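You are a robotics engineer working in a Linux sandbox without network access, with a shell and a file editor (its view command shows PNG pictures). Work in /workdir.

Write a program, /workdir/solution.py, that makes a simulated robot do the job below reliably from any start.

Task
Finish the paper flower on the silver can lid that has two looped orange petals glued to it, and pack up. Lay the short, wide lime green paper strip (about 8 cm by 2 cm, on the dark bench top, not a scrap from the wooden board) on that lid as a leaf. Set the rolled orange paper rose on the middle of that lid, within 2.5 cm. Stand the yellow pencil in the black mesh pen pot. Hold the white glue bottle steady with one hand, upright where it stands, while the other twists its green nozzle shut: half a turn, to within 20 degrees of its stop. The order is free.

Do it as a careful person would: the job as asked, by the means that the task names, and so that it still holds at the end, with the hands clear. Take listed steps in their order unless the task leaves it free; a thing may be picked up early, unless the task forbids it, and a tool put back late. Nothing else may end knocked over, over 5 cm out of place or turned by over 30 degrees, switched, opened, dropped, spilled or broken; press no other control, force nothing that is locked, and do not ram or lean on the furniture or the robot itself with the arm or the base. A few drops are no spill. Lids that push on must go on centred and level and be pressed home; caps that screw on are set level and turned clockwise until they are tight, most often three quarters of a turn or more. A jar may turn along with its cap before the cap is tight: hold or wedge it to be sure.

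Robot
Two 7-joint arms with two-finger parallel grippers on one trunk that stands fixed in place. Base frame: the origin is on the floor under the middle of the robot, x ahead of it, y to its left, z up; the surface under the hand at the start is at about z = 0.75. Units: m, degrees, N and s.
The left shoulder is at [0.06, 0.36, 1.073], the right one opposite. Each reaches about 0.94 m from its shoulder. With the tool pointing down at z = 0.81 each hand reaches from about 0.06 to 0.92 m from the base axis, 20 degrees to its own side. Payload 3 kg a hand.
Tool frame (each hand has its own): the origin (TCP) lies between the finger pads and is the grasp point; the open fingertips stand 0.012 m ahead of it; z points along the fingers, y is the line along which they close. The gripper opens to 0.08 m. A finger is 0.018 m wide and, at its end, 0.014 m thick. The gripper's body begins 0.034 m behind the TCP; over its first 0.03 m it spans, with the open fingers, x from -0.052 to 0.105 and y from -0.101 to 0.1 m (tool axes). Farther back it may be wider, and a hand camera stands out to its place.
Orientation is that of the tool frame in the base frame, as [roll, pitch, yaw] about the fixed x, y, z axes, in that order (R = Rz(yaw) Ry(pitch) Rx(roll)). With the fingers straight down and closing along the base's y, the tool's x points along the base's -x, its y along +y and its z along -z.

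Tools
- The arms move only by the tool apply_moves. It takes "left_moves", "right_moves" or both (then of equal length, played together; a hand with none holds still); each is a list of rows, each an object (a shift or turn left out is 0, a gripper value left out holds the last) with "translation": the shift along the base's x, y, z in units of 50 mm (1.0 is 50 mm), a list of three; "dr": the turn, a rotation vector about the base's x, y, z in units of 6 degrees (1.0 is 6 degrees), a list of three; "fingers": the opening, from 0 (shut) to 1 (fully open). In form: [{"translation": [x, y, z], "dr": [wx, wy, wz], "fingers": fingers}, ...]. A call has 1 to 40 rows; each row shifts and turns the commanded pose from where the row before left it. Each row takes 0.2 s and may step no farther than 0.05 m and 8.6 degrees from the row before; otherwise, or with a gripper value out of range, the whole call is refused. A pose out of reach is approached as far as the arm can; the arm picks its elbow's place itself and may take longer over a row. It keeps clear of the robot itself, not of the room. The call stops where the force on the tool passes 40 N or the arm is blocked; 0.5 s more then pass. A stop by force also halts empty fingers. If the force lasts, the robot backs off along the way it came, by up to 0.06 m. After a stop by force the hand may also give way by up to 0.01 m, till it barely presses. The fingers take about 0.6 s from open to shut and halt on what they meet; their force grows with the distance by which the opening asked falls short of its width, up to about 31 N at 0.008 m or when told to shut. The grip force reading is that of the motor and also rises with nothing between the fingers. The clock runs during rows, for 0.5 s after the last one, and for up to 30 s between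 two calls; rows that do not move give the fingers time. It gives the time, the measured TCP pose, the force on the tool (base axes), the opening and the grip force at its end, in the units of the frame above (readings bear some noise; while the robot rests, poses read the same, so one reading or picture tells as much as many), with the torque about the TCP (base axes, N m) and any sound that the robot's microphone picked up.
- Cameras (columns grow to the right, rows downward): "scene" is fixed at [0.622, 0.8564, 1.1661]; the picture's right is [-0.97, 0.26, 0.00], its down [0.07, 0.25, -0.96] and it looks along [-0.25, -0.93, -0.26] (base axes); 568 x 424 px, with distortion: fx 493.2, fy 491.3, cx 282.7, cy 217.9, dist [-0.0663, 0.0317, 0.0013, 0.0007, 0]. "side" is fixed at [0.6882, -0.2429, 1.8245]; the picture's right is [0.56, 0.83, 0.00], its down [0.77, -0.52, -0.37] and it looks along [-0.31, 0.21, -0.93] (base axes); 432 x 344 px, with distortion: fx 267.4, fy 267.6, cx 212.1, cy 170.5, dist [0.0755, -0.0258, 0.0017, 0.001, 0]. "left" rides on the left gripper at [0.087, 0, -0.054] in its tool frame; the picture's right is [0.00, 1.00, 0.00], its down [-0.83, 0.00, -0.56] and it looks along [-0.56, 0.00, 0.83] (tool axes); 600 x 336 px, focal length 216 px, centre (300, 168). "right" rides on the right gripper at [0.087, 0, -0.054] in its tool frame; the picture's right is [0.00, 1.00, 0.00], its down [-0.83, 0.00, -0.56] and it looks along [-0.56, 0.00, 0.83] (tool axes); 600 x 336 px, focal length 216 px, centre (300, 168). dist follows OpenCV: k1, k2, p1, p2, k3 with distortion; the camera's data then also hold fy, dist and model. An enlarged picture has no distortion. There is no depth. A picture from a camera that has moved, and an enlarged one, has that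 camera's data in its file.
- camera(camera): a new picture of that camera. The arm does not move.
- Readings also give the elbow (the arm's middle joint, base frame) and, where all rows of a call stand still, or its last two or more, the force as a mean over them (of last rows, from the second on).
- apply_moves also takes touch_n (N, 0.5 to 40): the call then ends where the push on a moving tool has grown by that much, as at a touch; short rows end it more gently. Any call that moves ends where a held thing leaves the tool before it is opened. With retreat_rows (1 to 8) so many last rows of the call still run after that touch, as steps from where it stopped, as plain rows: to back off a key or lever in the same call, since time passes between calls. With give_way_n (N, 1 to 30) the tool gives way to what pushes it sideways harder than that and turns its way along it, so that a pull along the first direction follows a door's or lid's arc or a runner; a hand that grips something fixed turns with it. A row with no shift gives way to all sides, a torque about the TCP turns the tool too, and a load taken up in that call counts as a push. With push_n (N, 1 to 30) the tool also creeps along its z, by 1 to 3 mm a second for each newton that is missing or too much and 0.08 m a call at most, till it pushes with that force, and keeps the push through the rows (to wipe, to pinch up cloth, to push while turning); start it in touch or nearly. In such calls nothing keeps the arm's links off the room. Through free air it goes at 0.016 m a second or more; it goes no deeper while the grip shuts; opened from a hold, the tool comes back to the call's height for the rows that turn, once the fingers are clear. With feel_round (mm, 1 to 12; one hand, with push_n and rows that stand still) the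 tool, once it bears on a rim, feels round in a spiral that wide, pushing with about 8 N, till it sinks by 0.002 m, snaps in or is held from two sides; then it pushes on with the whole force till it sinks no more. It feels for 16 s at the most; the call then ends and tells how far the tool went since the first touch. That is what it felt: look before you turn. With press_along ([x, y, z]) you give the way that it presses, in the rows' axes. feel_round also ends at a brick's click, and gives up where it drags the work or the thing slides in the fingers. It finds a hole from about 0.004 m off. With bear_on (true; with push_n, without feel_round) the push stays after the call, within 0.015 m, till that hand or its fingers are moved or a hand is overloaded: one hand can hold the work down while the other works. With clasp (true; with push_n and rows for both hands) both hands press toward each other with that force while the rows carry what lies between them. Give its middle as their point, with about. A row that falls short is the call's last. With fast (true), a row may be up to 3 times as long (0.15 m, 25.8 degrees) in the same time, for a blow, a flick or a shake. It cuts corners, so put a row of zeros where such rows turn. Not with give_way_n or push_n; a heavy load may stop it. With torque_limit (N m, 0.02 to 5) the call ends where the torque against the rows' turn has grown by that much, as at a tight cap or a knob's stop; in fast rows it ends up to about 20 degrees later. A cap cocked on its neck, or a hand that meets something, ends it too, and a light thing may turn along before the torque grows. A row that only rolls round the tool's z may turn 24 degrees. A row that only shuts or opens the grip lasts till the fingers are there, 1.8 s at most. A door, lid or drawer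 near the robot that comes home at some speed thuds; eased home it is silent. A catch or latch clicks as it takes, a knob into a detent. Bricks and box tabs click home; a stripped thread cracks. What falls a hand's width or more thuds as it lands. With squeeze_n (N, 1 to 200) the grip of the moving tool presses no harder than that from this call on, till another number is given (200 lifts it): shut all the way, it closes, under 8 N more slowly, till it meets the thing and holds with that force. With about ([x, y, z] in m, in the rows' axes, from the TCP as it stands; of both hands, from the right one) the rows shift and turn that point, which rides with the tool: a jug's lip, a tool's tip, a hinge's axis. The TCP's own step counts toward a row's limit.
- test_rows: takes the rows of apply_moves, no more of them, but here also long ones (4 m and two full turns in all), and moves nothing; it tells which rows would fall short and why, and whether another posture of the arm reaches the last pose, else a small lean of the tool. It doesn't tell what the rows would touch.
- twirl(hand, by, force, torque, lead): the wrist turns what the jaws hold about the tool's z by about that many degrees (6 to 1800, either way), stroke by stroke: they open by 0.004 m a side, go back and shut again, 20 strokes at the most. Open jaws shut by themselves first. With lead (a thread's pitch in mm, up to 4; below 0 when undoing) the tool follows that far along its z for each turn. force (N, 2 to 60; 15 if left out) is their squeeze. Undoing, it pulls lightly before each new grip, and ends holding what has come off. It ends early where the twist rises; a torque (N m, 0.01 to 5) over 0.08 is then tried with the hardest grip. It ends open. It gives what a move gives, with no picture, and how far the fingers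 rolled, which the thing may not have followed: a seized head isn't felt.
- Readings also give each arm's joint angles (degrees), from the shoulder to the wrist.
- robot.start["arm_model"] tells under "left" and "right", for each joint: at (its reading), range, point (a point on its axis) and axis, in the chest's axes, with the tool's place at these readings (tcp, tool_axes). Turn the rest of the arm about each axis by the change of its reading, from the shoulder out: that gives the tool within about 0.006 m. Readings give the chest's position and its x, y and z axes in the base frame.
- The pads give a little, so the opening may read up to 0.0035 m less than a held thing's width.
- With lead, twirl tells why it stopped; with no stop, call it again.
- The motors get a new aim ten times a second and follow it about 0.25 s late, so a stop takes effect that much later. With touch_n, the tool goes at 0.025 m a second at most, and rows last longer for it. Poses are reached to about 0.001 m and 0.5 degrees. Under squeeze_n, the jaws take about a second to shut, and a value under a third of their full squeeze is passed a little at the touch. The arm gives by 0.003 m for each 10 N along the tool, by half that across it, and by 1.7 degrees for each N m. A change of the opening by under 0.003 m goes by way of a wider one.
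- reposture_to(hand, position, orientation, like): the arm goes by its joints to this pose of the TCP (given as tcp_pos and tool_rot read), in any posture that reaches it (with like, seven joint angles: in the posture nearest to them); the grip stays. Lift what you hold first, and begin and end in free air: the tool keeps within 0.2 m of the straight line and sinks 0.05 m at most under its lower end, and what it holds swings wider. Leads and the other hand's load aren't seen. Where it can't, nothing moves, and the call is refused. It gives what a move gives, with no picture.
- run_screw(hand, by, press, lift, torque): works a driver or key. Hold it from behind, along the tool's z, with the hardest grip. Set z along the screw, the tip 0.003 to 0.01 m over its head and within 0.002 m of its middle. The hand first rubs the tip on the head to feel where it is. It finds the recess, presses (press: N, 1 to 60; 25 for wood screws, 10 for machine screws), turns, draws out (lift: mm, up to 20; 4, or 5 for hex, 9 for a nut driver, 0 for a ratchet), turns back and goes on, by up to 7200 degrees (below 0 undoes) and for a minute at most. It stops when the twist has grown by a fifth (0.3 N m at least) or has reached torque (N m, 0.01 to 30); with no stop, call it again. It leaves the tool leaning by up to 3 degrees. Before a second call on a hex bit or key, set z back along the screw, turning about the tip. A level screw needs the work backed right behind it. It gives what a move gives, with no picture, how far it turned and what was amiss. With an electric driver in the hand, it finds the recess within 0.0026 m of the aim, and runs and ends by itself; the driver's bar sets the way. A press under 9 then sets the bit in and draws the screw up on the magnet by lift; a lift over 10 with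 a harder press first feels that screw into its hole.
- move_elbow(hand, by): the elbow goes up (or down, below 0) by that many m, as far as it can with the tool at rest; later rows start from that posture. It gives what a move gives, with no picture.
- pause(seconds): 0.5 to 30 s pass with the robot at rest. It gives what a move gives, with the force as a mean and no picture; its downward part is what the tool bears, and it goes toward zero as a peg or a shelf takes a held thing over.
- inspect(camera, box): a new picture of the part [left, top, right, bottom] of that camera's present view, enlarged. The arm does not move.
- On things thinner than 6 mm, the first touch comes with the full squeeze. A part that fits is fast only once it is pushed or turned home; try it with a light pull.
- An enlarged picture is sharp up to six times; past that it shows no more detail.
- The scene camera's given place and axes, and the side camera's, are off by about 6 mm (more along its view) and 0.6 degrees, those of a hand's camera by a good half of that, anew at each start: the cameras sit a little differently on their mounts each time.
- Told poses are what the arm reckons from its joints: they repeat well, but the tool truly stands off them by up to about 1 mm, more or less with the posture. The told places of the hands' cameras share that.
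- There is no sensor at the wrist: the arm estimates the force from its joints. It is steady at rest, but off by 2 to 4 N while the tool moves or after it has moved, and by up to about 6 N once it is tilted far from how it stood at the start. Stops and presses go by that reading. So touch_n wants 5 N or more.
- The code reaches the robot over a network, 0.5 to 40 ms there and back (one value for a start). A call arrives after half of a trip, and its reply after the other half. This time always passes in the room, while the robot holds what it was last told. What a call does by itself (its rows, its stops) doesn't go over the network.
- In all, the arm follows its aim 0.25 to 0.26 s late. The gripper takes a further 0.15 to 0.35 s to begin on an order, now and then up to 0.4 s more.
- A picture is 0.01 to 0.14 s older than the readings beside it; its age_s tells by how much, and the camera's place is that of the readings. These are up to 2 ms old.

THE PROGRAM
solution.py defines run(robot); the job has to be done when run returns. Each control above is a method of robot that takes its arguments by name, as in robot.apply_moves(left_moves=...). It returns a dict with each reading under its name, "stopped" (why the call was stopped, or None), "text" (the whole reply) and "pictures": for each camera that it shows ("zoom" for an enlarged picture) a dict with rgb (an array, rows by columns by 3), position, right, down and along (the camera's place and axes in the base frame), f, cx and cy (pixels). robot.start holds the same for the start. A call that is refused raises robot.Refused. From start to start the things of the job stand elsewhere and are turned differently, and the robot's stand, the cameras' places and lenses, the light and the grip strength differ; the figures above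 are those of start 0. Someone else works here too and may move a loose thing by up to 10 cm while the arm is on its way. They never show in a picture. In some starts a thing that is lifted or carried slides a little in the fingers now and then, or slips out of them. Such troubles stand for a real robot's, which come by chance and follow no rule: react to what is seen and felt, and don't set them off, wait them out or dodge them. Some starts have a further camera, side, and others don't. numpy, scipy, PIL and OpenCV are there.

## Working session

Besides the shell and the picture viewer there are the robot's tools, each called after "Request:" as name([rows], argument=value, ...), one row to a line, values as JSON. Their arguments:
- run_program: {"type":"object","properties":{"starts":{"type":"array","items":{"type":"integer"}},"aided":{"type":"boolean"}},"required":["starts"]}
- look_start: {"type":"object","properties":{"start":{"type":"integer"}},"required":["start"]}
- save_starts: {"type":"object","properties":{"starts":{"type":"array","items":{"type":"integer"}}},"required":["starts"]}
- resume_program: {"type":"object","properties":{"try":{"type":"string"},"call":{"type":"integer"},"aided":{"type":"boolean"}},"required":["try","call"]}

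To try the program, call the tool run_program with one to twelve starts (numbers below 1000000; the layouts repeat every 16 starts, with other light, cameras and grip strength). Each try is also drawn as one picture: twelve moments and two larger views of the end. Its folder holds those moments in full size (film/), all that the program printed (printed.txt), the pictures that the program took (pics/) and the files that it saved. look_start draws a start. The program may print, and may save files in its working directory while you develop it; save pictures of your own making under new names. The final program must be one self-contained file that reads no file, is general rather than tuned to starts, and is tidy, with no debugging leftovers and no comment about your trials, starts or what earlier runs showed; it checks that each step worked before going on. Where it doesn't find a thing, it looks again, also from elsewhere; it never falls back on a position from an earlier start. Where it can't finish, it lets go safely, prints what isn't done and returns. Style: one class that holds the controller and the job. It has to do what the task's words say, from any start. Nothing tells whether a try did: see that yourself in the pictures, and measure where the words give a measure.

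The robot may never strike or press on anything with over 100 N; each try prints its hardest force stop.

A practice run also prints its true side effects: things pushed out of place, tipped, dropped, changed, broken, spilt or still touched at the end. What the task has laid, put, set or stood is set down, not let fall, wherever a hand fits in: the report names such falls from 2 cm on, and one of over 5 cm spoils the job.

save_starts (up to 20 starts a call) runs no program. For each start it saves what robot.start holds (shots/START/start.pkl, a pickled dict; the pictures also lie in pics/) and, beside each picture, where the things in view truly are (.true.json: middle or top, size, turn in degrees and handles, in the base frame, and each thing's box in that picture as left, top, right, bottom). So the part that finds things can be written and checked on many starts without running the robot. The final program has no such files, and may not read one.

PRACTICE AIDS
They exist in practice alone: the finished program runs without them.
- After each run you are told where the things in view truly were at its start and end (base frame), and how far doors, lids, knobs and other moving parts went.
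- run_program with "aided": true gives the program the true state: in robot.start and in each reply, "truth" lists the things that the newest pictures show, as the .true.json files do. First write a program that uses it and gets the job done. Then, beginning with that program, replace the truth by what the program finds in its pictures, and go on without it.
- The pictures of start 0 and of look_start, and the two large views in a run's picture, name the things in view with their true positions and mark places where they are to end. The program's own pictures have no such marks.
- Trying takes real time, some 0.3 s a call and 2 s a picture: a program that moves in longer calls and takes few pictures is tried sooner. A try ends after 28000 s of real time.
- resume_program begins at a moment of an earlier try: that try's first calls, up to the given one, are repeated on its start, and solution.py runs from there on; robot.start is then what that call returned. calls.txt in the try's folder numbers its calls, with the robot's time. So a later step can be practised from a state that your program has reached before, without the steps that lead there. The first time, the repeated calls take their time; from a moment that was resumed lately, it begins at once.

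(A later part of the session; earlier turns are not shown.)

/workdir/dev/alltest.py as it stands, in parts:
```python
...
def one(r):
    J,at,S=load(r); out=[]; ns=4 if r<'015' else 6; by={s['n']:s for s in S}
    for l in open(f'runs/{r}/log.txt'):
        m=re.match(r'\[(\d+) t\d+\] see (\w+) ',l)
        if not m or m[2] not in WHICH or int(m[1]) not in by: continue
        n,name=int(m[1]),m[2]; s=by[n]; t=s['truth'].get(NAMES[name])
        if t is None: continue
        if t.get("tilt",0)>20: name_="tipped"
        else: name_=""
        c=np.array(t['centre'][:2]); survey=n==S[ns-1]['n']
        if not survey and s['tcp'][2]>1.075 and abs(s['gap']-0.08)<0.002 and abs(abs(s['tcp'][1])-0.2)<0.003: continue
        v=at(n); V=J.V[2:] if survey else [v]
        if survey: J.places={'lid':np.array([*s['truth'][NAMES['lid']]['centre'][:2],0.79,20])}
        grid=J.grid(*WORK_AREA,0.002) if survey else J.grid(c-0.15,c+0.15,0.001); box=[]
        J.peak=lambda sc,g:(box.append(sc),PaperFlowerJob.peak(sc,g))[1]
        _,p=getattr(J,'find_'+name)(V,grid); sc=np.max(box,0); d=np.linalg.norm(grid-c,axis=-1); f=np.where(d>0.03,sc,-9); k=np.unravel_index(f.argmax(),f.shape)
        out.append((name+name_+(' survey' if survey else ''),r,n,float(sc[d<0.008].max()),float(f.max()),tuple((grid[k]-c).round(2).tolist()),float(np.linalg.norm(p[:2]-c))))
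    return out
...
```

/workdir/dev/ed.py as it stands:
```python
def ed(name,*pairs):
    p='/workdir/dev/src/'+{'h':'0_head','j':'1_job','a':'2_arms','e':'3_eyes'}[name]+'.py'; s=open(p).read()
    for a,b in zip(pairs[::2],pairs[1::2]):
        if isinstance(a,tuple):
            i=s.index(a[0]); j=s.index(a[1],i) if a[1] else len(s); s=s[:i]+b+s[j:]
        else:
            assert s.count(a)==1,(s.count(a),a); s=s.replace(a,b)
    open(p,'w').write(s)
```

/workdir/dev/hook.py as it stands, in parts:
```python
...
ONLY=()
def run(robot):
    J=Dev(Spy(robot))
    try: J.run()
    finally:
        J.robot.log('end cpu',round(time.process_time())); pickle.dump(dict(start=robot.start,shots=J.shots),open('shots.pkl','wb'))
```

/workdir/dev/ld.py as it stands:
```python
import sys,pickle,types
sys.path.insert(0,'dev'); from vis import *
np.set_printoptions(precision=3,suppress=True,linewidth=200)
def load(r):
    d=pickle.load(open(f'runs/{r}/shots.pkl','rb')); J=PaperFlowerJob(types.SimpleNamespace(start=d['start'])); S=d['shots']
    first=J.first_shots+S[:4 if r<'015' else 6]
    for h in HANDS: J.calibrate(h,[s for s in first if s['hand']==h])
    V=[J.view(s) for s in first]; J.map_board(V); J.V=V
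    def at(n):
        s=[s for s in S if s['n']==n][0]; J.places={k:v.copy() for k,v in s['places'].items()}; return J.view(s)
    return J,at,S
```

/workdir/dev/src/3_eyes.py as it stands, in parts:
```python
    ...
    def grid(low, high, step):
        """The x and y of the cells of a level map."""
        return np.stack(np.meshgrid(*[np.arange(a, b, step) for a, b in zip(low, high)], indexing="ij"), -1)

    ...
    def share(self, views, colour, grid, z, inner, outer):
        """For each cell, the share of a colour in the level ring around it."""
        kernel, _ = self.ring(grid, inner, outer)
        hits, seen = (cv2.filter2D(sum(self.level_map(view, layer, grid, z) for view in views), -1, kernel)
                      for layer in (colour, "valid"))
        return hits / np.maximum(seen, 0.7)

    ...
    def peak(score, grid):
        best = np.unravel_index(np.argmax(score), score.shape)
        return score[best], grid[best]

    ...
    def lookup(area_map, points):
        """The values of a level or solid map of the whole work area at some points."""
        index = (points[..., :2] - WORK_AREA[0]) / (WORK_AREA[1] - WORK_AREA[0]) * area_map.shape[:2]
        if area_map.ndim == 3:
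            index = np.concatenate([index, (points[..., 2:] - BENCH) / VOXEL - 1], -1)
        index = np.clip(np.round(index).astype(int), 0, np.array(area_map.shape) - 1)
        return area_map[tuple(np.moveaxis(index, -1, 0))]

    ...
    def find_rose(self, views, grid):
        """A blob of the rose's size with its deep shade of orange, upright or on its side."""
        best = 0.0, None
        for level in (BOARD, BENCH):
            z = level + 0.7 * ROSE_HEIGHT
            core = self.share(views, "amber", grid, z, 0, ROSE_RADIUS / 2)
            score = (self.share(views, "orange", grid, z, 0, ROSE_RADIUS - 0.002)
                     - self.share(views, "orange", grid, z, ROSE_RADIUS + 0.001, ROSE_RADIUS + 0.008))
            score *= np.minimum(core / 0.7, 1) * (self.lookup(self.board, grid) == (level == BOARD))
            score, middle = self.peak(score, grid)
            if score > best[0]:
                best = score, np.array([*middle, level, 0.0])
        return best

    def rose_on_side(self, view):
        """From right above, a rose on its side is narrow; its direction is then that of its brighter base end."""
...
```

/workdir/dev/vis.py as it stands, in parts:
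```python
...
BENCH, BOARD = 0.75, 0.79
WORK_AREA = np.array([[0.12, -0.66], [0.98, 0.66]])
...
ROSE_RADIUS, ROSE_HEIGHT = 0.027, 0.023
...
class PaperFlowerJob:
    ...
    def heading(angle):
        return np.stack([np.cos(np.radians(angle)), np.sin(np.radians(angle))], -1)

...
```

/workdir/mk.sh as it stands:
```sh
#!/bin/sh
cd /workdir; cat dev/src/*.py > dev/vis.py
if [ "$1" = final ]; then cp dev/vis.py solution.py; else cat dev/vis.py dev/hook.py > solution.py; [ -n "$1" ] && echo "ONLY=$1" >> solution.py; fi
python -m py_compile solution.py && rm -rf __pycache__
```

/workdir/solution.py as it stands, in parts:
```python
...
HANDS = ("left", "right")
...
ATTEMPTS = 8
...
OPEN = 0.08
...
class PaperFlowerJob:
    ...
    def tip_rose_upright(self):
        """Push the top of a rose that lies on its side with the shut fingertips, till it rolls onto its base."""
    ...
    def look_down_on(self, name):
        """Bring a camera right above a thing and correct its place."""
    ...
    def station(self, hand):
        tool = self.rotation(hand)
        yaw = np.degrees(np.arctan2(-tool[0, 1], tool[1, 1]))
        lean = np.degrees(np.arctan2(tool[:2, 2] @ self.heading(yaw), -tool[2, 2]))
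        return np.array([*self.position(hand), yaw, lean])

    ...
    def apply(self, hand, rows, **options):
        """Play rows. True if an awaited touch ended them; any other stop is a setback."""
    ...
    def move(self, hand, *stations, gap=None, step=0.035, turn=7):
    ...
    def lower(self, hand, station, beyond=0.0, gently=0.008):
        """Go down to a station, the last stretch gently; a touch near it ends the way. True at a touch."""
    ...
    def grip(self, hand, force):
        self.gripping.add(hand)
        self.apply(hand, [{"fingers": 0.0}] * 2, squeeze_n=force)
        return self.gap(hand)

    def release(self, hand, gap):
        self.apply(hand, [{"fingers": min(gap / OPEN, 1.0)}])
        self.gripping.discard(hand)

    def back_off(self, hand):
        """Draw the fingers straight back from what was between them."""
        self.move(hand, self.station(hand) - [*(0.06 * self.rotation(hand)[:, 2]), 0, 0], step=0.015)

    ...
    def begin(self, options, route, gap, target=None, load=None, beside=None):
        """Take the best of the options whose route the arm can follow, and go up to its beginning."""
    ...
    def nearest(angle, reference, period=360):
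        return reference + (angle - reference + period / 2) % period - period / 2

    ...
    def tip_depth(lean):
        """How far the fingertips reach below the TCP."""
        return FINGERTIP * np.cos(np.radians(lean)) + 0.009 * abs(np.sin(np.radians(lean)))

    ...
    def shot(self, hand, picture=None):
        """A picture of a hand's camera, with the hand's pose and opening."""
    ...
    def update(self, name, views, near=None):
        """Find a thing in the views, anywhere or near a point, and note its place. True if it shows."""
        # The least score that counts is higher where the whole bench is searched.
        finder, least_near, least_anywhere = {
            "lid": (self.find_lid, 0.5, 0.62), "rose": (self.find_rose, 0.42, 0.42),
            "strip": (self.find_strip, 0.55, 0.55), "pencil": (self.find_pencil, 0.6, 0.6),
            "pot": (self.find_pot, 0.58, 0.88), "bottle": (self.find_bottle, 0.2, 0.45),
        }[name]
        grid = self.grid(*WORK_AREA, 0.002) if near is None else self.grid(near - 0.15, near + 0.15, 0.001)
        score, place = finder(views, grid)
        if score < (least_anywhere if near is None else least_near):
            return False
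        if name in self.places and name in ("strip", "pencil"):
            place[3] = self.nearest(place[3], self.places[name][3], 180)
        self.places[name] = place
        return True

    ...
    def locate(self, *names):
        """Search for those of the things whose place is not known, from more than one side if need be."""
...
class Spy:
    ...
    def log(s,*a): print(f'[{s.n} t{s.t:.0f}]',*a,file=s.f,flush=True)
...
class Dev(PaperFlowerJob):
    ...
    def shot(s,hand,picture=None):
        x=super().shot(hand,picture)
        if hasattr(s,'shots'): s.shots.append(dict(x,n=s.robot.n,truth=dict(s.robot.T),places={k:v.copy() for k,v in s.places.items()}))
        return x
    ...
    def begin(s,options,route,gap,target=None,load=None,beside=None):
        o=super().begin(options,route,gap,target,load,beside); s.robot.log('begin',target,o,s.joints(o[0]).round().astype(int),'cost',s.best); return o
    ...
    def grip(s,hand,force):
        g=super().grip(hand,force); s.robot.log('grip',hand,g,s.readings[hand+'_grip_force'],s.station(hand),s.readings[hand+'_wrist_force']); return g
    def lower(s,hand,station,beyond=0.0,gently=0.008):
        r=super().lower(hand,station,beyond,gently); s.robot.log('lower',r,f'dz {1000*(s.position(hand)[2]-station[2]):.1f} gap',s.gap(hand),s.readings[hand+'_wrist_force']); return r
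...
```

```bash
cd /workdir && sed -i 's/float(np.linalg.norm(p\[:2\]-c))/9 if p is None else float(np.linalg.norm(p[:2]-c))/' dev/alltest.py; python dev/alltest.py rose
```

```text
rose 78 true [0.76 0.78 0.96] false [0.22 0.41 0.6 ] err [0.001 0.002]
   low [('16_start11', 184, 0.76), ('12_start8', 98, 0.77), ('12_start10', 125, 0.77)] 
   false [('17_start52', 132, 0.6, (0.05, -0.15)), ('12_start15', 93, 0.59, (0.06, -0.15)), ('16_start48', 118, 0.42, (0.07, -0.14))]
rose survey 26 true [0.68 0.77 0.85] false [0.08 0.12 0.2 ] err [0.002 0.004]
   low [('14_start7', 14, 0.68), ('14_start32', 14, 0.76), ('11_start5', 14, 0.79)] 
   false [('11_start5', 14, 0.2, (0.08, -0.09)), ('12_start8', 14, 0.12, (0.06, -0.14)), ('12_start10', 14, 0.12, (0.09, -0.09))]
rosetipped 14 true [0.   0.   0.51] false [0.02 0.49 0.49] err [0.007 9.   ]
   low [('16_start13', 167, 0.0), ('16_start13', 208, 0.0), ('16_start13', 249, 0.0)] 
   false [('16_start13', 339, 0.49, (-0.01, 0.03)), ('16_start13', 291, 0.49, (-0.01, 0.03)), ('16_start13', 332, 0.15, (0.0, 0.03))]
```

```bash
cd /workdir && cat > /tmp/v.py <<'E'
exec(open('dev/ld.py').read())
ims=[]
for r,n in (('017_start52',132),('012_start15',93),('016_start13',171),('016_start13',147)):
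    J,at,S=load(r); v=at(n); m=np.dstack([v['orange']*0,v['amber'],v['orange']])*255
    ims.append(np.hstack([v['rgb'][...,::-1],m.astype(np.uint8)]))
cv2.imwrite('/tmp/a.png',np.vstack(ims))
E
python /tmp/v.py
```

```text
(no output)
```

View /tmp/a.png

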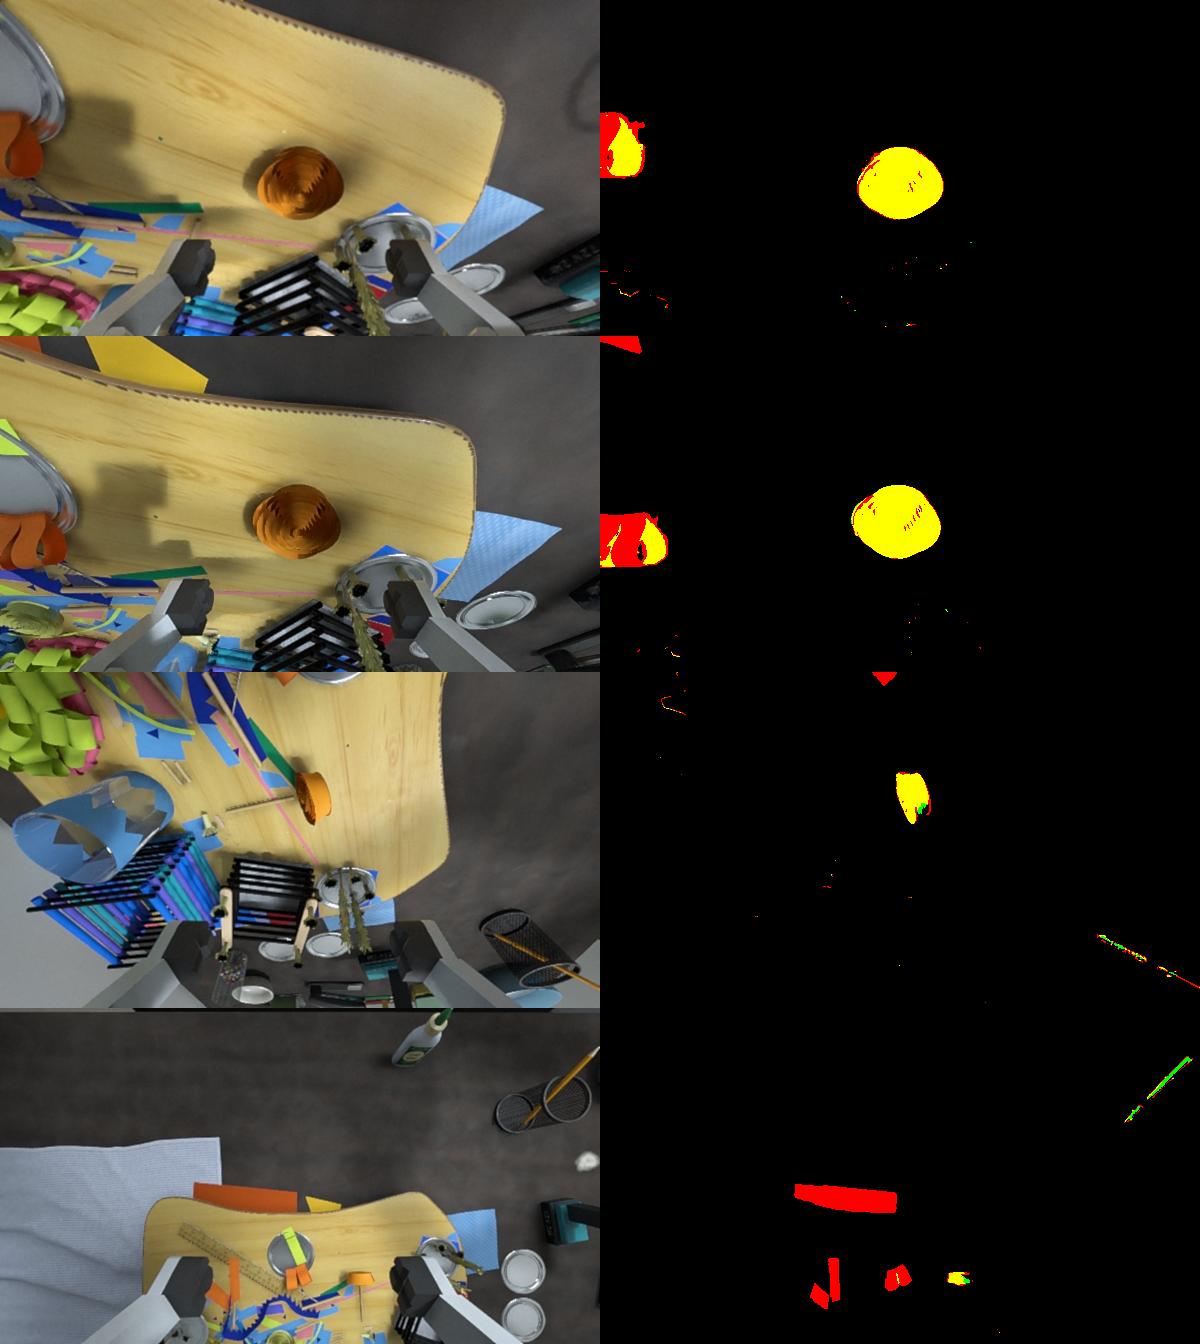

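```bash
cd /workdir && python - <<'E'
exec(open('dev/ed.py').read())
ed('e',('            core = self.share(views, "amber"','            score, middle = self.peak(score, grid)\n            if score > best[0]:\n                best = score, np.array([*middle, level, 0.0])'),'''            score = (self.share(views, "amber", grid, z, 0, ROSE_RADIUS - 0.002)
                     - self.share(views, "amber", grid, z, ROSE_RADIUS + 0.001, ROSE_RADIUS + 0.008))
            score *= self.lookup(self.board, grid) == (level == BOARD)
            if "lid" in self.places:
                lid = self.places["lid"]
                score[np.linalg.norm(grid - lid[:2] - 0.045 * self.heading(lid[3]), axis=-1) < 0.028] *= 0.6
''')
E
./mk.sh; python dev/alltest.py rose; python - <<'E'
exec(open('dev/ld.py').read())
J,at,S=load('016_start13'); by={s['n']:s for s in S}
for ns in ([136,138,140,145,147,149],[154,156,158,163,165,167]):
    V=[at(n) for n in ns]; print(J.find_rose(V,J.grid(*WORK_AREA,0.002)))
for n in (171,212,289,291,337,339):
    v=at(n); c=np.array([0.746,0.012]); print(n,J.find_rose([v],J.grid(c-0.15,c+0.15,0.001)),J.rose_on_side(v),J.places['rose'])
E
```

```text
rose 78 true [0.8  0.85 0.94] false [0.08 0.26 0.42] err [0.001 0.003]
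   low [('16_start14', 131, 0.8), ('16_start48', 131, 0.83), ('16_start9', 144, 0.84)] 
   false [('17_start52', 132, 0.42, (0.05, -0.15)), ('12_start15', 93, 0.4, (0.07, -0.15)), ('12_start4', 104, 0.29, (0.05, -0.15))]
rose survey 26 true [0.68 0.8  0.87] false [0.09 0.12 0.13] err [0.001 0.003]
   low [('14_start7', 14, 0.68), ('14_start32', 14, 0.79), ('17_start9', 18, 0.82)] 
   false [('14_start35', 14, 0.13, (-0.0, -0.03)), ('14_start36', 14, 0.12, (0.01, -0.03)), ('14_start2', 14, 0.11, (-0.38, -0.14))]
rosetipped 14 true [0.   0.   0.51] false [0.05 0.45 0.45] err [0.009 9.   ]
   low [('16_start13', 167, 0.0), ('16_start13', 208, 0.0), ('16_start13', 249, 0.0)] 
   false [('16_start13', 339, 0.45, (-0.01, 0.03)), ('16_start13', 291, 0.45, (-0.01, 0.03)), ('16_start13', 332, 0.22, (0.0, 0.03))]
(np.float32(0.4072938), array([0.756, 0.01 , 0.79 , 0.   ]))
(np.float32(0.5367356), array([0.756, 0.012, 0.79 , 0.   ]))
171 (np.float32(0.55729973), array([0.748, 0.016, 0.79 , 0.   ])) True [  0.745   0.014   0.79  179.011]
212 (np.float32(0.5575144), array([0.748, 0.018, 0.79 , 0.   ])) True [  0.745   0.016   0.79  178.772]
289 (np.float32(0.6529467), array([0.746, 0.016, 0.79 , 0.   ])) True [  0.744   0.014   0.79  183.942]
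291 (np.float32(0.63622844), array([0.741, 0.019, 0.79 , 0.   ])) True [  0.741   0.02    0.79  192.084]
337 (np.float32(0.6401193), array([0.747, 0.019, 0.79 , 0.   ])) True [  0.745   0.017   0.79  182.424]
339 (np.float32(0.6352637), array([0.74 , 0.019, 0.79 , 0.   ])) True [  0.741   0.02    0.79  191.919]
```

```bash
cd /workdir && python - <<'E'
exec(open('dev/ed.py').read())
ed('e','''"rose": (self.find_rose, 0.42, 0.42)''','''"rose": (self.find_rose, 0.45, 0.3)''','''        # The least score that counts is higher where the whole bench is searched.
''','''        # The least score that counts in one near view, and in a search of the whole bench.
''')
E
cat > dev/tip.py <<'E'

ONLY=('rose',); ATTEMPTS=12
class Dev(Dev):
    todo=None
    def truth(s,tag):
        s.shot('left' if 'right' in s.parked else 'right'); t=s.robot.T['paper rose']; s.robot.log('TRUE',tag,t['centre'],'tilt',t.get('tilt'))
    def rose_on_side(s,view):
        r=super().rose_on_side(view); t=s.robot.T['paper rose']; s.robot.log('on side',r,s.places['rose'],'TRUE',t['centre'],'tilt',t.get('tilt')); return r
    def carry(s,name,hand,stations,least):
        if s.todo is None:
            s.rng=np.random.default_rng(int(s.robot.start['left_tcp_pos'][0]*1e4)); s.todo=['tip','drop','tip','drop','drop']
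        if name!='rose' or not s.todo: return super().carry(name,hand,stations,least)
        what=s.todo.pop(0); s.lifted.add(name); s.set_down.discard(name); s.places.pop('rose'); lid=s.places['lid']
        s.move(hand,stations[1],step=0.015); here=s.station(hand)
        if what=='tip':
            spot=lid[:2]+[s.rng.uniform(-0.04,0.0),s.rng.uniform(0.11,0.17)]
            s.move(hand,[*spot,0.87,*here[3:]],[*spot,0.84,here[3],here[4]-66]); s.release(hand,OPEN); s.back_off(hand)
        else:
            f=s.rng.uniform(0.3,1.0); goal=here+f*(np.array([*stations[2][:3],*here[3:]])-here)
            rows=s.rows(hand,[goal],0.025,7); rows[max(0,len(rows)-3)]['fingers']=1.0; s.apply(hand,rows+[{}]*2); s.gripping.discard(hand)
        raise RuntimeError('dev '+what)
E
./mk.sh; cat dev/tip.py >> solution.py
```

```text
(no output)
```

Request:
run_program(starts=[1,8], aided=true)

```text
start 1: the program ran to its end; ended at 335 s after 222 calls; force stops 0; side effects: amber rose was dropped, not set down; picture: runs/018_start1/film.png
truly, at the start (base frame, m): paper strip middle [0.43, -0.15, 0.75], its own corners [[0.389, -0.139, 0.75], [0.388, -0.158, 0.75], [0.471, -0.161, 0.75], [0.472, -0.142, 0.75]], 100% lying open; can lid with two petals middle [0.71, -0.069, 0.791], turned -90.0 degrees; paper rose middle [0.658, 0.1, 0.801], turned 75.0 degrees; pencil middle [0.45, 0.176, 0.753], turned 3.0 degrees; pen pot middle [0.251, 0.227, 0.799], turned 166.0 degrees; glue bottle middle [0.347, 0.111, 0.808], turned 52.0 degrees; glue nozzle middle [0.347, 0.111, 0.879], turned to 180.0 degrees (shut 0.0, open 180.0); hot glue stick middle [0.581, 0.488, 0.884], slid to 0.0 (shut 0.0, open 0.044); glue gun switch middle [0.62, 0.495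, 0.907], slid to 0.0 (shut 0.0, open 0.012); glue gun middle [0.671, 0.504, 0.838], turned 10.0 degrees; glue gun trigger middle [0.666, 0.503, 0.849], slid to -0.0 (shut 0.0, open 0.01); glue bottle collar middle [0.347, 0.111, 0.861], turned 52.0 degrees; paper scrap middle [0.674, 0.25, 0.79], its own corners [[0.664, 0.257, 0.79], [0.669, 0.244, 0.79], [0.679, 0.236, 0.79], [0.683, 0.262, 0.79]], 100% lying open; tassel stand middle [0.722, 0.217, 0.838], turned -90.0 degrees; battery pack middle [0.65, 0.5, 0.761], turned 10.0 degrees
truly, at the end (base frame, m): paper strip middle [0.43, -0.15, 0.75], its own corners [[0.389, -0.139, 0.75], [0.388, -0.158, 0.75], [0.471, -0.161, 0.75], [0.472, -0.142, 0.75]], 100% lying open; can lid with two petals middle [0.71, -0.069, 0.791], turned -90.0 degrees; paper rose middle [0.713, -0.067, 0.803], turned 92.0 degrees; pencil middle [0.45, 0.176, 0.753], turned 3.0 degrees; pen pot middle [0.251, 0.227, 0.799], turned 166.0 degrees; glue bottle middle [0.347, 0.111, 0.808], turned 52.0 degrees; glue nozzle middle [0.347, 0.111, 0.879], turned to 180.0 degrees (shut 0.0, open 180.0); paper petal middle [0.743, -0.044, 0.802], its own corners [[0.725, -0.044, 0.792], [0.734, -0.061, 0.792], [0.761, -0.045, 0.807], [0.752, -0.028, 0.807]], 96% lying open; paper petal middle [0.753, -0.066, 0.802], its own corners [[0.735, -0.06, 0.792], [0.738, -0.079, 0.792], [0.77, -0.073, 0.805], [0.766, -0.054, 0.805]], 99% lying open; paper snip middle [0.78, -0.046, 0.79], its own corners [[0.774, -0.047, 0.79], [0.774, -0.047, 0.79], [0.783, -0.049, 0.79], [0.782, -0.042, 0.79]], 100% lying open; ruler middle [0.735, -0.154, 0.791], turned -121.0 degrees; long bamboo stick middle [0.801, -0.008, 0.795], turned -74.0 degrees; paper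 scrap middle [0.797, -0.011, 0.79], its own corners [[0.782, 0.023, 0.79], [0.8, -0.05, 0.79], [0.816, -0.046, 0.79], [0.79, 0.028, 0.79]], 100% lying open; paper scrap middle [0.772, 0.027, 0.79], its own corners [[0.747, 0.061, 0.79], [0.788, -0.013, 0.79], [0.798, -0.006, 0.79], [0.756, 0.067, 0.79]], 100% lying open; zigzag paper strip middle [0.821, -0.125, 0.799], its own corners [[0.786, -0.079, 0.792], [0.774, -0.185, 0.792], [0.862, -0.183, 0.81], [0.833, -0.015, 0.793]], 100% lying open; paper scrap middle [0.817, -0.11, 0.79], its own corners [[0.806, -0.086, 0.79], [0.811, -0.137, 0.79], [0.83, -0.135, 0.79], [0.823, -0.081, 0.79]], 100% lying open
truly, parts that move: glue nozzle turns from 0 (shut) to 180 (open) degrees: 180 at the start, 180 to 180 on the way, 180 at the end; hot glue stick slides from 0 (shut) to 44 (open) mm: 0 at the start, 0 to 0 on the way, 0 at the end; glue gun switch slides from 0 (shut) to 12 (open) mm: 0 at the start, 0 to 0 on the way, 0 at the end; glue gun trigger slides from 0 (shut) to 10 (open) mm: -0 at the start, -0 to -0 on the way, -0 at the end
Could not yet set the rose on the lid: the right hand fell short
Could not yet set the rose on the lid: dev drop
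Could not yet set the rose on the lid: the right hand fell short
Could not yet set the rose on the lid: dev drop
Could not yet set the rose on the lid: dev drop
All done.

start 8: the program ran to its end; ended at 338 s after 220 calls; force stops 1, the hardest at 44 N; side effects: amber rose was dropped, not set down; picture: runs/018_start8/film.png
truly, at the start (base frame, m): paper strip middle [0.43, -0.15, 0.75], its own corners [[0.389, -0.139, 0.75], [0.388, -0.158, 0.75], [0.471, -0.161, 0.75], [0.472, -0.142, 0.75]], 100% lying open; can lid with two petals middle [0.71, -0.069, 0.791], turned -90.0 degrees; paper rose middle [0.693, 0.087, 0.801], turned 75.0 degrees; pencil middle [0.336, 0.06, 0.753], turned 138.0 degrees; pen pot middle [0.428, 0.304, 0.799], turned 82.0 degrees; glue bottle middle [0.582, 0.056, 0.808], turned 43.0 degrees; glue nozzle middle [0.582, 0.056, 0.879], turned to 180.0 degrees (shut 0.0, open 180.0); glue gun switch middle [0.62, 0.495, 0.907], slid to 0.0 (shut 0.0, open 0.012); hot glue stick middle [0.581, 0.488, 0.884], slid to 0.0 (shut 0.0, open 0.044); glue bottle collar middle [0.582, 0.056, 0.861], turned 43.0 degrees; ruler middle [0.735, -0.154, 0.791], turned -121.0 degrees; paper strip middle [0.757, -0.179, 0.792], its own corners [[0.715, -0.171, 0.792], [0.715, -0.191, 0.792], [0.798, -0.188, 0.793], [0.798, -0.168, 0.792]], 100% lying open; paper petal middle [0.753, -0.066, 0.802], its own corners [[0.735, -0.06, 0.793], [0.738, -0.079, 0.792], [0.769, -0.073, 0.806], [0.766, -0.054, 0.806]], 99% lying open; paper petal middle [0.744, -0.044, 0.801], its own corners [[0.725, -0.044, 0.792], [0.734, -0.061, 0.793], [0.762, -0.044, 0.804], [0.753, -0.028, 0.804]], 100% lying open; paper strip middle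 [0.78, -0.214, 0.792], its own corners [[0.802, -0.177, 0.79], [0.744, -0.237, 0.794], [0.758, -0.25, 0.794], [0.816, -0.191, 0.79]], 100% lying open; paper strip middle [0.785, -0.22, 0.795], its own corners [[0.792, -0.178, 0.792], [0.761, -0.254, 0.803], [0.779, -0.261, 0.803], [0.81, -0.186, 0.792]], 100% lying open
truly, at the end (base frame, m): paper strip middle [0.43, -0.15, 0.75], its own corners [[0.389, -0.139, 0.75], [0.388, -0.158, 0.75], [0.471, -0.161, 0.75], [0.472, -0.142, 0.75]], 100% lying open; can lid with two petals middle [0.71, -0.069, 0.791], turned -90.0 degrees; paper rose middle [0.712, -0.069, 0.803], turned 97.0 degrees; pencil middle [0.336, 0.06, 0.753], turned 138.0 degrees; pen pot middle [0.428, 0.304, 0.799], turned 82.0 degrees; glue bottle middle [0.581, 0.056, 0.808], turned 46.0 degrees; glue nozzle middle [0.581, 0.056, 0.879], turned to 180.0 degrees (shut 0.0, open 180.0); paper petal middle [0.753, -0.066, 0.802], its own corners [[0.735, -0.06, 0.793], [0.738, -0.079, 0.792], [0.769, -0.073, 0.806], [0.766, -0.054, 0.806]], 99% lying open; paper petal middle [0.744, -0.044, 0.801], its own corners [[0.725, -0.044, 0.792], [0.734, -0.061, 0.793], [0.762, -0.044, 0.804], [0.753, -0.028, 0.804]], 100% lying open; paper snip middle [0.78, -0.046, 0.79], its own corners [[0.774, -0.047, 0.79], [0.774, -0.047, 0.79], [0.783, -0.049, 0.79], [0.782, -0.042, 0.79]], 100% lying open; ruler middle [0.735, -0.154, 0.791], turned -121.0 degrees; long bamboo stick middle [0.801, -0.008, 0.795], turned -74.0 degrees; paper scrap middle [0.797, -0.011, 0.79], its own corners [[0.782, 0.023, 0.79], [0.8, -0.05, 0.79], [0.816, -0.046, 0.79], [0.79, 0.028, 0.79]], 100% lying open; glue bottle collar middle [0.581, 0.056, 0.861], turned 46.0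 degrees; paper scrap middle [0.772, 0.027, 0.79], its own corners [[0.747, 0.061, 0.79], [0.788, -0.013, 0.79], [0.798, -0.006, 0.79], [0.756, 0.067, 0.79]], 100% lying open; zigzag paper strip middle [0.821, -0.125, 0.799], its own corners [[0.786, -0.079, 0.792], [0.774, -0.185, 0.792], [0.862, -0.183, 0.81], [0.833, -0.015, 0.793]], 100% lying open
truly, parts that move: glue nozzle turns from 0 (shut) to 180 (open) degrees: 180 at the start, 180 to 180 on the way, 180 at the end; glue gun switch slides from 0 (shut) to 12 (open) mm: 0 at the start, 0 to 0 on the way, 0 at the end; hot glue stick slides from 0 (shut) to 44 (open) mm: 0 at the start, 0 to 0 on the way, 0 at the end
Could not yet set the rose on the lid: stopped in row 11 (right hand): the force on the tool passed its limit at 44 N (the readings are from after the stop); the commanded pose is now the measured one
Could not yet set the rose on the lid: dev drop
Could not yet set the rose on the lid: the right hand fell short
Could not yet set the rose on the lid: dev drop
Could not yet set the rose on the lid: dev drop
All done.
```

```bash
cd /workdir && for r in 018_start1 018_start8; do echo $r; grep -E "on side|SETBACK|STOP|SOUND|see rose False|see lid False|lower True" runs/$r/log.txt | cut -c1-200; done
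```

```text
018_start1
[29 t43] SETBACK RuntimeError: the right hand fell short ['attempt', 'set_rose', 'carry', 'move']
[55 t77] on side False [0.691 0.074 0.79  0.   ] TRUE [0.691, 0.074, 0.801] tilt 0
[68 t104] SETBACK RuntimeError: dev drop ['attempt', 'set_rose', 'carry']
[92 t136] on side False [0.692 0.062 0.79  0.   ] TRUE [0.693, 0.063, 0.801] tilt 0
[105 t162] SETBACK RuntimeError: the right hand fell short ['attempt', 'set_rose', 'carry', 'move']
[131 t198] on side False [0.66  0.041 0.79  0.   ] TRUE [0.659, 0.042, 0.801] tilt 0
[144 t224] SETBACK RuntimeError: dev drop ['attempt', 'set_rose', 'carry']
[167 t253] on side False [0.677 0.007 0.79  0.   ] TRUE [0.676, 0.006, 0.801] tilt 0
[179 t278] SETBACK RuntimeError: dev drop ['attempt', 'set_rose', 'carry']
[202 t307] on side False [ 0.69  -0.028  0.79   0.   ] TRUE [0.689, -0.028, 0.803] tilt 0
018_start8
[29 t48] STOP apply_moves stopped in row 11 (right hand): the force on the tool passed its limit at 44 N (the readings are from after the stop); the commanded pose is now the measured one
[29 t48] SETBACK RuntimeError: stopped in row 11 (right hand): the force on the tool passed its limit at 44 N (the readings are from after the stop); the commanded pose is now the measured one ['attem
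[55 t86] on side False [0.702 0.1   0.79  0.   ] TRUE [0.701, 0.103, 0.801] tilt 0
[67 t108] SETBACK RuntimeError: dev drop ['attempt', 'set_rose', 'carry']
[91 t144] on side False [0.704 0.044 0.79  0.   ] TRUE [0.704, 0.046, 0.801] tilt 0
[104 t168] SETBACK RuntimeError: the right hand fell short ['attempt', 'set_rose', 'carry', 'move']
[130 t203] on side False [0.702 0.088 0.79  0.   ] TRUE [0.701, 0.09, 0.801] tilt 0
[142 t224] SETBACK RuntimeError: dev drop ['attempt', 'set_rose', 'carry']
[165 t255] on side False [0.705 0.044 0.79  0.   ] TRUE [0.704, 0.044, 0.801] tilt 0
[177 t279] SETBACK RuntimeError: dev drop ['attempt', 'set_rose', 'carry']
[200 t308] on side False [0.705 0.028 0.79  0.   ] TRUE [0.704, 0.028, 0.801] tilt 0
```

View /workdir/runs/018_start8/film.png

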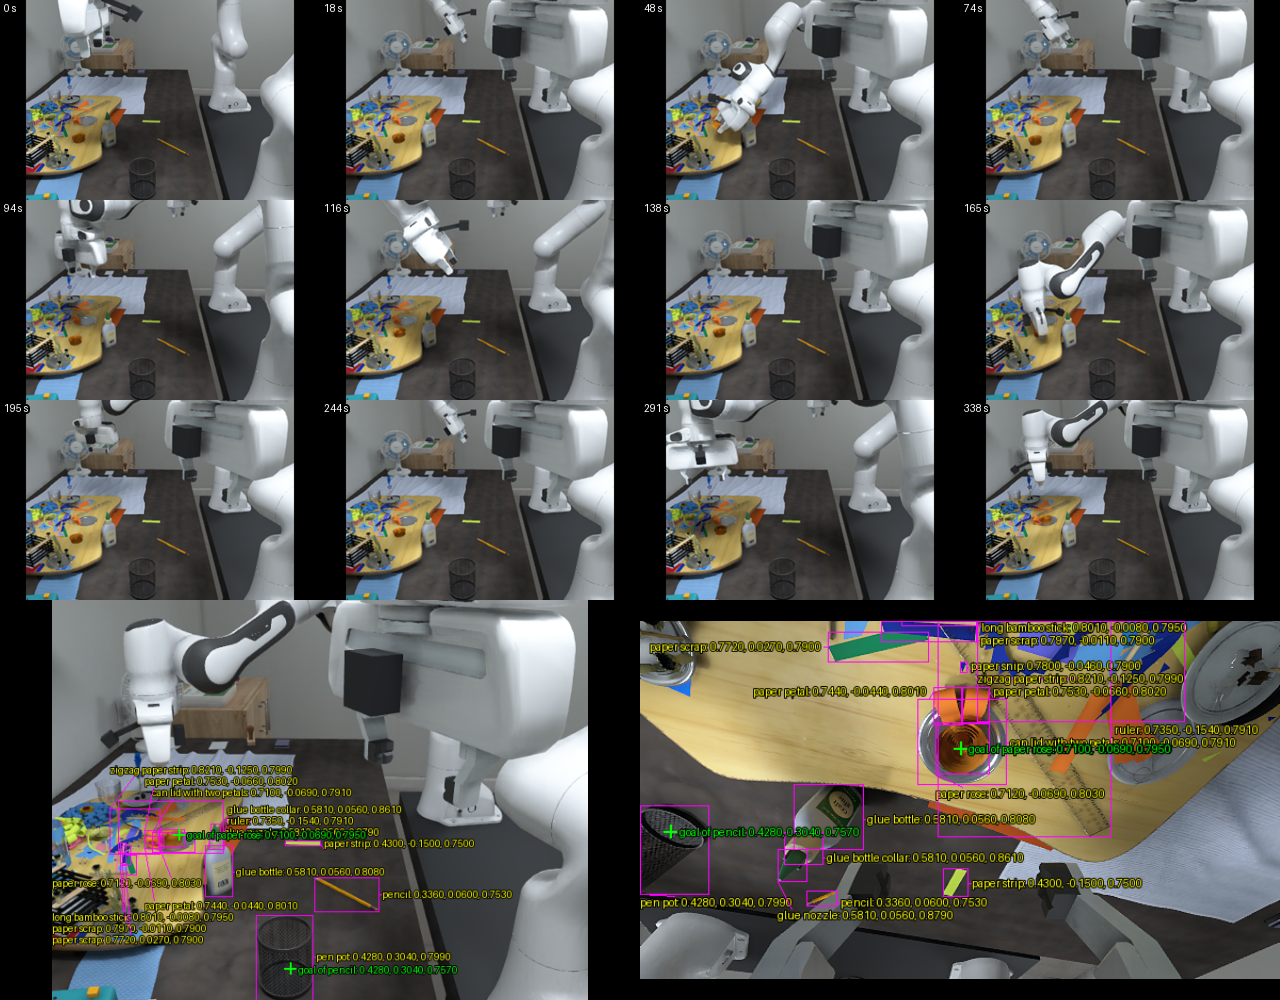

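```bash
cd /workdir && cat > dev/tip.py <<'E'

ONLY=('rose',); ATTEMPTS=12; TIPS=3
class Dev(Dev):
    left=None
    def rose_on_side(s,view):
        r=super().rose_on_side(view); t=s.robot.T['paper rose']; s.robot.log('on side',r,s.places['rose'],'TRUE',t['centre'],'tilt',t.get('tilt')); return r
    def set_rose(s):
        if s.left is None:
            s.left=TIPS; s.used=[]
            if not TIPS: s.lifted|={'rose','strip','pencil'}; s.set_down|={'strip','pencil'}
        s.locate('lid','rose')
        if s.left:
            if 'rose' in s.lifted and s.rose_on_side(s.look_down_on('rose')): s.tip_rose_upright()
            s.left-=1
            def route(_h,yaw):
                x,y,l,_=s.places['rose']; a=[yaw,-45]; b=[yaw,24]
                return [[x,y,l+0.17,*a],[x,y,l+0.07,*a],[x,y,l+s.tip_depth(-45)+0.002,*a],[x,y,l+0.06,*a],[x,y,l+0.06,*b],[x,y,l+0.03,*b]]
            o=s.begin([(h,y) for h in HANDS for y in range(0,360,20) if all(abs(s.nearest(y-u,0))>50 for u in s.used)],route,OPEN,'rose'); h=o[0]; st=route(*o); s.used.append(o[1])
            s.move(h,*st[:2],gap=OPEN); s.lower(h,st[2]); s.grip(h,6); s.move(h,*st[3:5],step=0.015); s.lower(h,st[5],0.004); s.release(h,OPEN); s.back_off(h)
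            s.lifted.add('rose'); s.places.pop('rose'); s.robot.log('tipped at yaw',o[1]); raise RuntimeError('dev tip')
        super().set_rose()
E
./mk.sh; cat dev/tip.py >> solution.py; echo "TIPS=0" >> solution.py; sed -n 128,134p runs/016_start13/calls.txt
```

```text
128 198.3 s apply_moves
129 199.5 s apply_moves
130 201.0 s apply_moves
131 203.3 s apply_moves
132 206.6 s reposture_to
133 208.5 s reposture_to
134 208.6 s test_rows
```

Request:
resume_program(try="016_start13", call=140, aided=true)

```text
start 13: the program crashed; ended at 214 s after 0 calls; force stops 0; side effects: amber rose tipped; stick was pushed out of place; picture: runs/019_start13/film.png
truly, at the start (base frame, m): paper strip middle [0.43, -0.2, 0.75], its own corners [[0.389, -0.189, 0.75], [0.388, -0.209, 0.75], [0.471, -0.211, 0.75], [0.472, -0.192, 0.75]], 100% lying open; can lid with two petals middle [0.709, -0.119, 0.791], turned -90.0 degrees; paper rose middle [0.678, 0.07, 0.801], turned -50.0 degrees; pencil middle [0.394, -0.102, 0.753], turned -81.0 degrees; pen pot middle [0.422, 0.356, 0.799], turned 95.0 degrees; glue bottle middle [0.307, 0.121, 0.808], turned 88.0 degrees; glue nozzle middle [0.307, 0.121, 0.879], turned to 180.0 degrees (shut 0.0, open 180.0); glue gun switch middle [0.621, 0.445, 0.907], slid to 0.0 (shut 0.0, open 0.012); hot glue stick middle [0.581, 0.438, 0.884], slid to 0.0 (shut 0.0, open 0.044); paper petal middle [0.753, -0.116, 0.802], its own corners [[0.735, -0.11, 0.793], [0.738, -0.129, 0.792], [0.769, -0.123, 0.806], [0.766, -0.104, 0.806]], 99% lying open; paper petal middle [0.744, -0.094, 0.801], its own corners [[0.725, -0.094, 0.792], [0.734, -0.111, 0.793], [0.762, -0.094, 0.804], [0.753, -0.078, 0.804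]], 100% lying open; ruler middle [0.735, -0.204, 0.791], turned -121.0 degrees; paper strip middle [0.757, -0.23, 0.792], its own corners [[0.715, -0.221, 0.792], [0.715, -0.241, 0.792], [0.798, -0.238, 0.793], [0.798, -0.218, 0.792]], 100% lying open; zigzag paper strip middle [0.821, -0.175, 0.799], its own corners [[0.786, -0.129, 0.792], [0.774, -0.235, 0.792], [0.862, -0.233, 0.81], [0.833, -0.066, 0.793]], 100% lying open; glue gun middle [0.671, 0.454, 0.838], turned 10.0 degrees; paper strip middle [0.78, -0.264, 0.792], its own corners [[0.802, -0.227, 0.79], [0.744, -0.287, 0.794], [0.758, -0.3, 0.794], [0.816, -0.241, 0.79]], 100% lying open
truly, at the end (base frame, m): paper strip middle [0.69, -0.113, 0.792], its own corners [[0.729, -0.106, 0.792], [0.721, -0.088, 0.792], [0.654, -0.119, 0.792], [0.662, -0.136, 0.792]], 100% lying open; can lid with two petals middle [0.71, -0.119, 0.791], turned -90.0 degrees; paper rose middle [0.746, 0.012, 0.814], turned -61.0 degrees; pencil middle [0.406, 0.356, 0.825], turned 8.0 degrees; pen pot middle [0.422, 0.356, 0.799], turned 95.0 degrees; glue bottle middle [0.307, 0.121, 0.808], turned 88.0 degrees; glue nozzle middle [0.307, 0.121, 0.879], turned to 0.0 degrees (shut 0.0, open 180.0); tassel stand middle [0.722, 0.167, 0.838], turned -90.0 degrees; paper scrap middle [0.674, 0.2, 0.79], its own corners [[0.664, 0.206, 0.79], [0.669, 0.194, 0.79], [0.679, 0.186, 0.79], [0.683, 0.212, 0.79]], 100% lying open; paper scrap middle [0.692, 0.175, 0.79], its own corners [[0.684, 0.211, 0.79], [0.673, 0.141, 0.79], [0.698, 0.133, 0.79], [0.714, 0.217, 0.79]], 100% lying open; paper basket middle [0.822, 0.148, 0.832], turned -110.0 degrees; paper scrap middle [0.768, 0.206, 0.79], its own corners [[0.763, 0.226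, 0.79], [0.76, 0.191, 0.79], [0.773, 0.18, 0.79], [0.778, 0.228, 0.79]], 100% lying open; hot glue stick middle [0.581, 0.438, 0.884], slid to 0.0 (shut 0.0, open 0.044); paper scrap middle [0.813, 0.213, 0.79], its own corners [[0.78, 0.229, 0.79], [0.775, 0.183, 0.79], [0.85, 0.2, 0.79], [0.848, 0.238, 0.79]], 100% lying open; wiping cloth middle [0.699, 0.253, 0.751], its own corners [[0.626, 0.317, 0.752], [0.641, 0.18, 0.752], [0.769, 0.189, 0.751], [0.753, 0.327, 0.752]], 100% lying open; glue gun trigger middle [0.666, 0.453, 0.849], slid to -0.0 (shut 0.0, open 0.01)
truly, parts that move: glue nozzle turns from 0 (shut) to 180 (open) degrees: 180 at the start, -0 to 180 on the way, 0 at the end; glue gun switch slides from 0 (shut) to 12 (open) mm: 0 at the start, 0 to 0 on the way, 0 at the end; hot glue stick slides from 0 (shut) to 44 (open) mm: 0 at the start, 0 to 0 on the way, 0 at the end; glue gun trigger slides from 0 (shut) to 10 (open) mm: -0 at the start, -0 to -0 on the way, -0 at the end
Traceback (most recent call last):
  File "solution.py", line 1259, in run
    J=Dev(Spy(robot))
  File "solution.py", line 1224, in __init__
    super().__init__(robot); s.shots=[]
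    ~~~~~~~~~~~~~~~~^^^^^^^
  File "solution.py", line 66, in __init__
    self.first_shots = [self.shot(hand, robot.start["pictures"][hand]) for hand in HANDS]
                                        ~~~~~~~~~~~~~~~~~~~~~~~^^^^^^
KeyError: 'right'
```

Request:
resume_program(try="016_start13", call=131, aided=true)

```text
start 13: the program crashed; ended at 203 s after 0 calls; force stops 0; side effects: amber rose tipped; stick was pushed out of place; picture: runs/020_start13/film.png
truly, at the start (base frame, m): paper strip middle [0.43, -0.2, 0.75], its own corners [[0.389, -0.189, 0.75], [0.388, -0.209, 0.75], [0.471, -0.211, 0.75], [0.472, -0.192, 0.75]], 100% lying open; can lid with two petals middle [0.709, -0.119, 0.791], turned -90.0 degrees; paper rose middle [0.678, 0.07, 0.801], turned -50.0 degrees; pencil middle [0.394, -0.102, 0.753], turned -81.0 degrees; pen pot middle [0.422, 0.356, 0.799], turned 95.0 degrees; glue bottle middle [0.307, 0.121, 0.808], turned 88.0 degrees; glue nozzle middle [0.307, 0.121, 0.879], turned to 180.0 degrees (shut 0.0, open 180.0); glue gun switch middle [0.621, 0.445, 0.907], slid to 0.0 (shut 0.0, open 0.012); hot glue stick middle [0.581, 0.438, 0.884], slid to 0.0 (shut 0.0, open 0.044); paper petal middle [0.753, -0.116, 0.802], its own corners [[0.735, -0.11, 0.793], [0.738, -0.129, 0.792], [0.769, -0.123, 0.806], [0.766, -0.104, 0.806]], 99% lying open; paper petal middle [0.744, -0.094, 0.801], its own corners [[0.725, -0.094, 0.792], [0.734, -0.111, 0.793], [0.762, -0.094, 0.804], [0.753, -0.078, 0.804]], 100% lying open; ruler middle [0.735, -0.204, 0.791], turned -121.0 degrees; paper strip middle [0.757, -0.23, 0.792], its own corners [[0.715, -0.221, 0.792], [0.715, -0.241, 0.792], [0.798,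 -0.238, 0.793], [0.798, -0.218, 0.792]], 100% lying open; zigzag paper strip middle [0.821, -0.175, 0.799], its own corners [[0.786, -0.129, 0.792], [0.774, -0.235, 0.792], [0.862, -0.233, 0.81], [0.833, -0.066, 0.793]], 100% lying open; glue gun middle [0.671, 0.454, 0.838], turned 10.0 degrees; paper strip middle [0.78, -0.264, 0.792], its own corners [[0.802, -0.227, 0.79], [0.744, -0.287, 0.794], [0.758, -0.3, 0.794], [0.816, -0.241, 0.79]], 100% lying open
truly, at the end (base frame, m): paper strip middle [0.69, -0.113, 0.792], its own corners [[0.729, -0.106, 0.792], [0.721, -0.088, 0.792], [0.654, -0.119, 0.792], [0.662, -0.136, 0.792]], 100% lying open; can lid with two petals middle [0.71, -0.119, 0.791], turned -90.0 degrees; paper rose middle [0.746, 0.012, 0.814], turned -61.0 degrees; pencil middle [0.406, 0.356, 0.825], turned 8.0 degrees; pen pot middle [0.422, 0.356, 0.799], turned 95.0 degrees; glue bottle middle [0.307, 0.121, 0.808], turned 88.0 degrees; glue nozzle middle [0.307, 0.121, 0.879], turned to 0.0 degrees (shut 0.0, open 180.0); paper sheet middle [0.633, -0.049, 0.75], its own corners [[0.616, -0.012, 0.75], [0.598, -0.089, 0.75], [0.652, -0.07, 0.75], [0.666, -0.024, 0.75]], 100% lying open; paper petal middle [0.744, -0.094, 0.801], its own corners [[0.725, -0.094, 0.792], [0.734, -0.111, 0.793], [0.763, -0.094, 0.804], [0.753, -0.078, 0.804]], 100% lying open; tassel stand middle [0.722, 0.167, 0.838], turned -90.0 degrees; paper petal middle [0.753, -0.116, 0.802], its own corners [[0.735, -0.11, 0.793], [0.738, -0.129, 0.792], [0.769, -0.123, 0.806], [0.766, -0.104, 0.806]], 99% lying open; paper scrap middle [0.772, -0.023, 0.79], its own corners [[0.747, 0.011, 0.79], [0.788, -0.063, 0.79], [0.798, -0.056, 0.79], [0.756, 0.017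, 0.79]], 100% lying open; paper scrap middle [0.78, -0.004, 0.79], its own corners [[0.766, 0.005, 0.79], [0.773, -0.009, 0.79], [0.792, -0.016, 0.79], [0.791, 0.003, 0.79]], 100% lying open; long thin paper offcut middle [0.783, 0.023, 0.79], its own corners [[0.748, 0.116, 0.79], [0.814, -0.071, 0.79], [0.818, -0.07, 0.79], [0.752, 0.117, 0.79]], 100% lying open; glue bottle collar middle [0.307, 0.121, 0.861], turned 88.0 degrees; paper scrap middle [0.692, 0.175, 0.79], its own corners [[0.684, 0.211, 0.79], [0.673, 0.141, 0.79], [0.698, 0.133, 0.79], [0.714, 0.217, 0.79]], 100% lying open
truly, parts that move: glue nozzle turns from 0 (shut) to 180 (open) degrees: 180 at the start, -0 to 180 on the way, 0 at the end; glue gun switch slides from 0 (shut) to 12 (open) mm: 0 at the start, 0 to 0 on the way, 0 at the end; hot glue stick slides from 0 (shut) to 44 (open) mm: 0 at the start, 0 to 0 on the way, 0 at the end; glue gun trigger slides from 0 (shut) to 10 (open) mm: -0 at the start, -0 to -0 on the way, -0 at the end
Traceback (most recent call last):
  File "solution.py", line 1259, in run
    J=Dev(Spy(robot))
  File "solution.py", line 1224, in __init__
    super().__init__(robot); s.shots=[]
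    ~~~~~~~~~~~~~~~~^^^^^^^
  File "solution.py", line 66, in __init__
    self.first_shots = [self.shot(hand, robot.start["pictures"][hand]) for hand in HANDS]
                                        ~~~~~~~~~~~~~~~~~~~~~~~^^^^^^
KeyError: 'left'
```

```bash
cd /workdir && python - <<'E'
p='dev/hook.py'; s=open(p).read()
s=s.replace("def run(robot):\n    J=Dev","def run(robot):\n    for h in HANDS:\n        if h not in robot.start['pictures']: robot.start['pictures'][h]=robot.camera(camera=h)['pictures'][h]\n    J=Dev")
open(p,'w').write(s)
E
./mk.sh; cat dev/tip.py >> solution.py; echo "TIPS=0" >> solution.py; ls runs/020_start13 runs/015_start35; head -3 runs/015_start35/log.txt
```

```text
runs/015_start35:
calls.txt
film
film.png
printed.txt
solution.py

runs/020_start13:
calls.txt
film
film.png
log.txt
printed.txt
solution.pyhead: cannot open 'runs/015_start35/log.txt' for reading: No such file or directory
```

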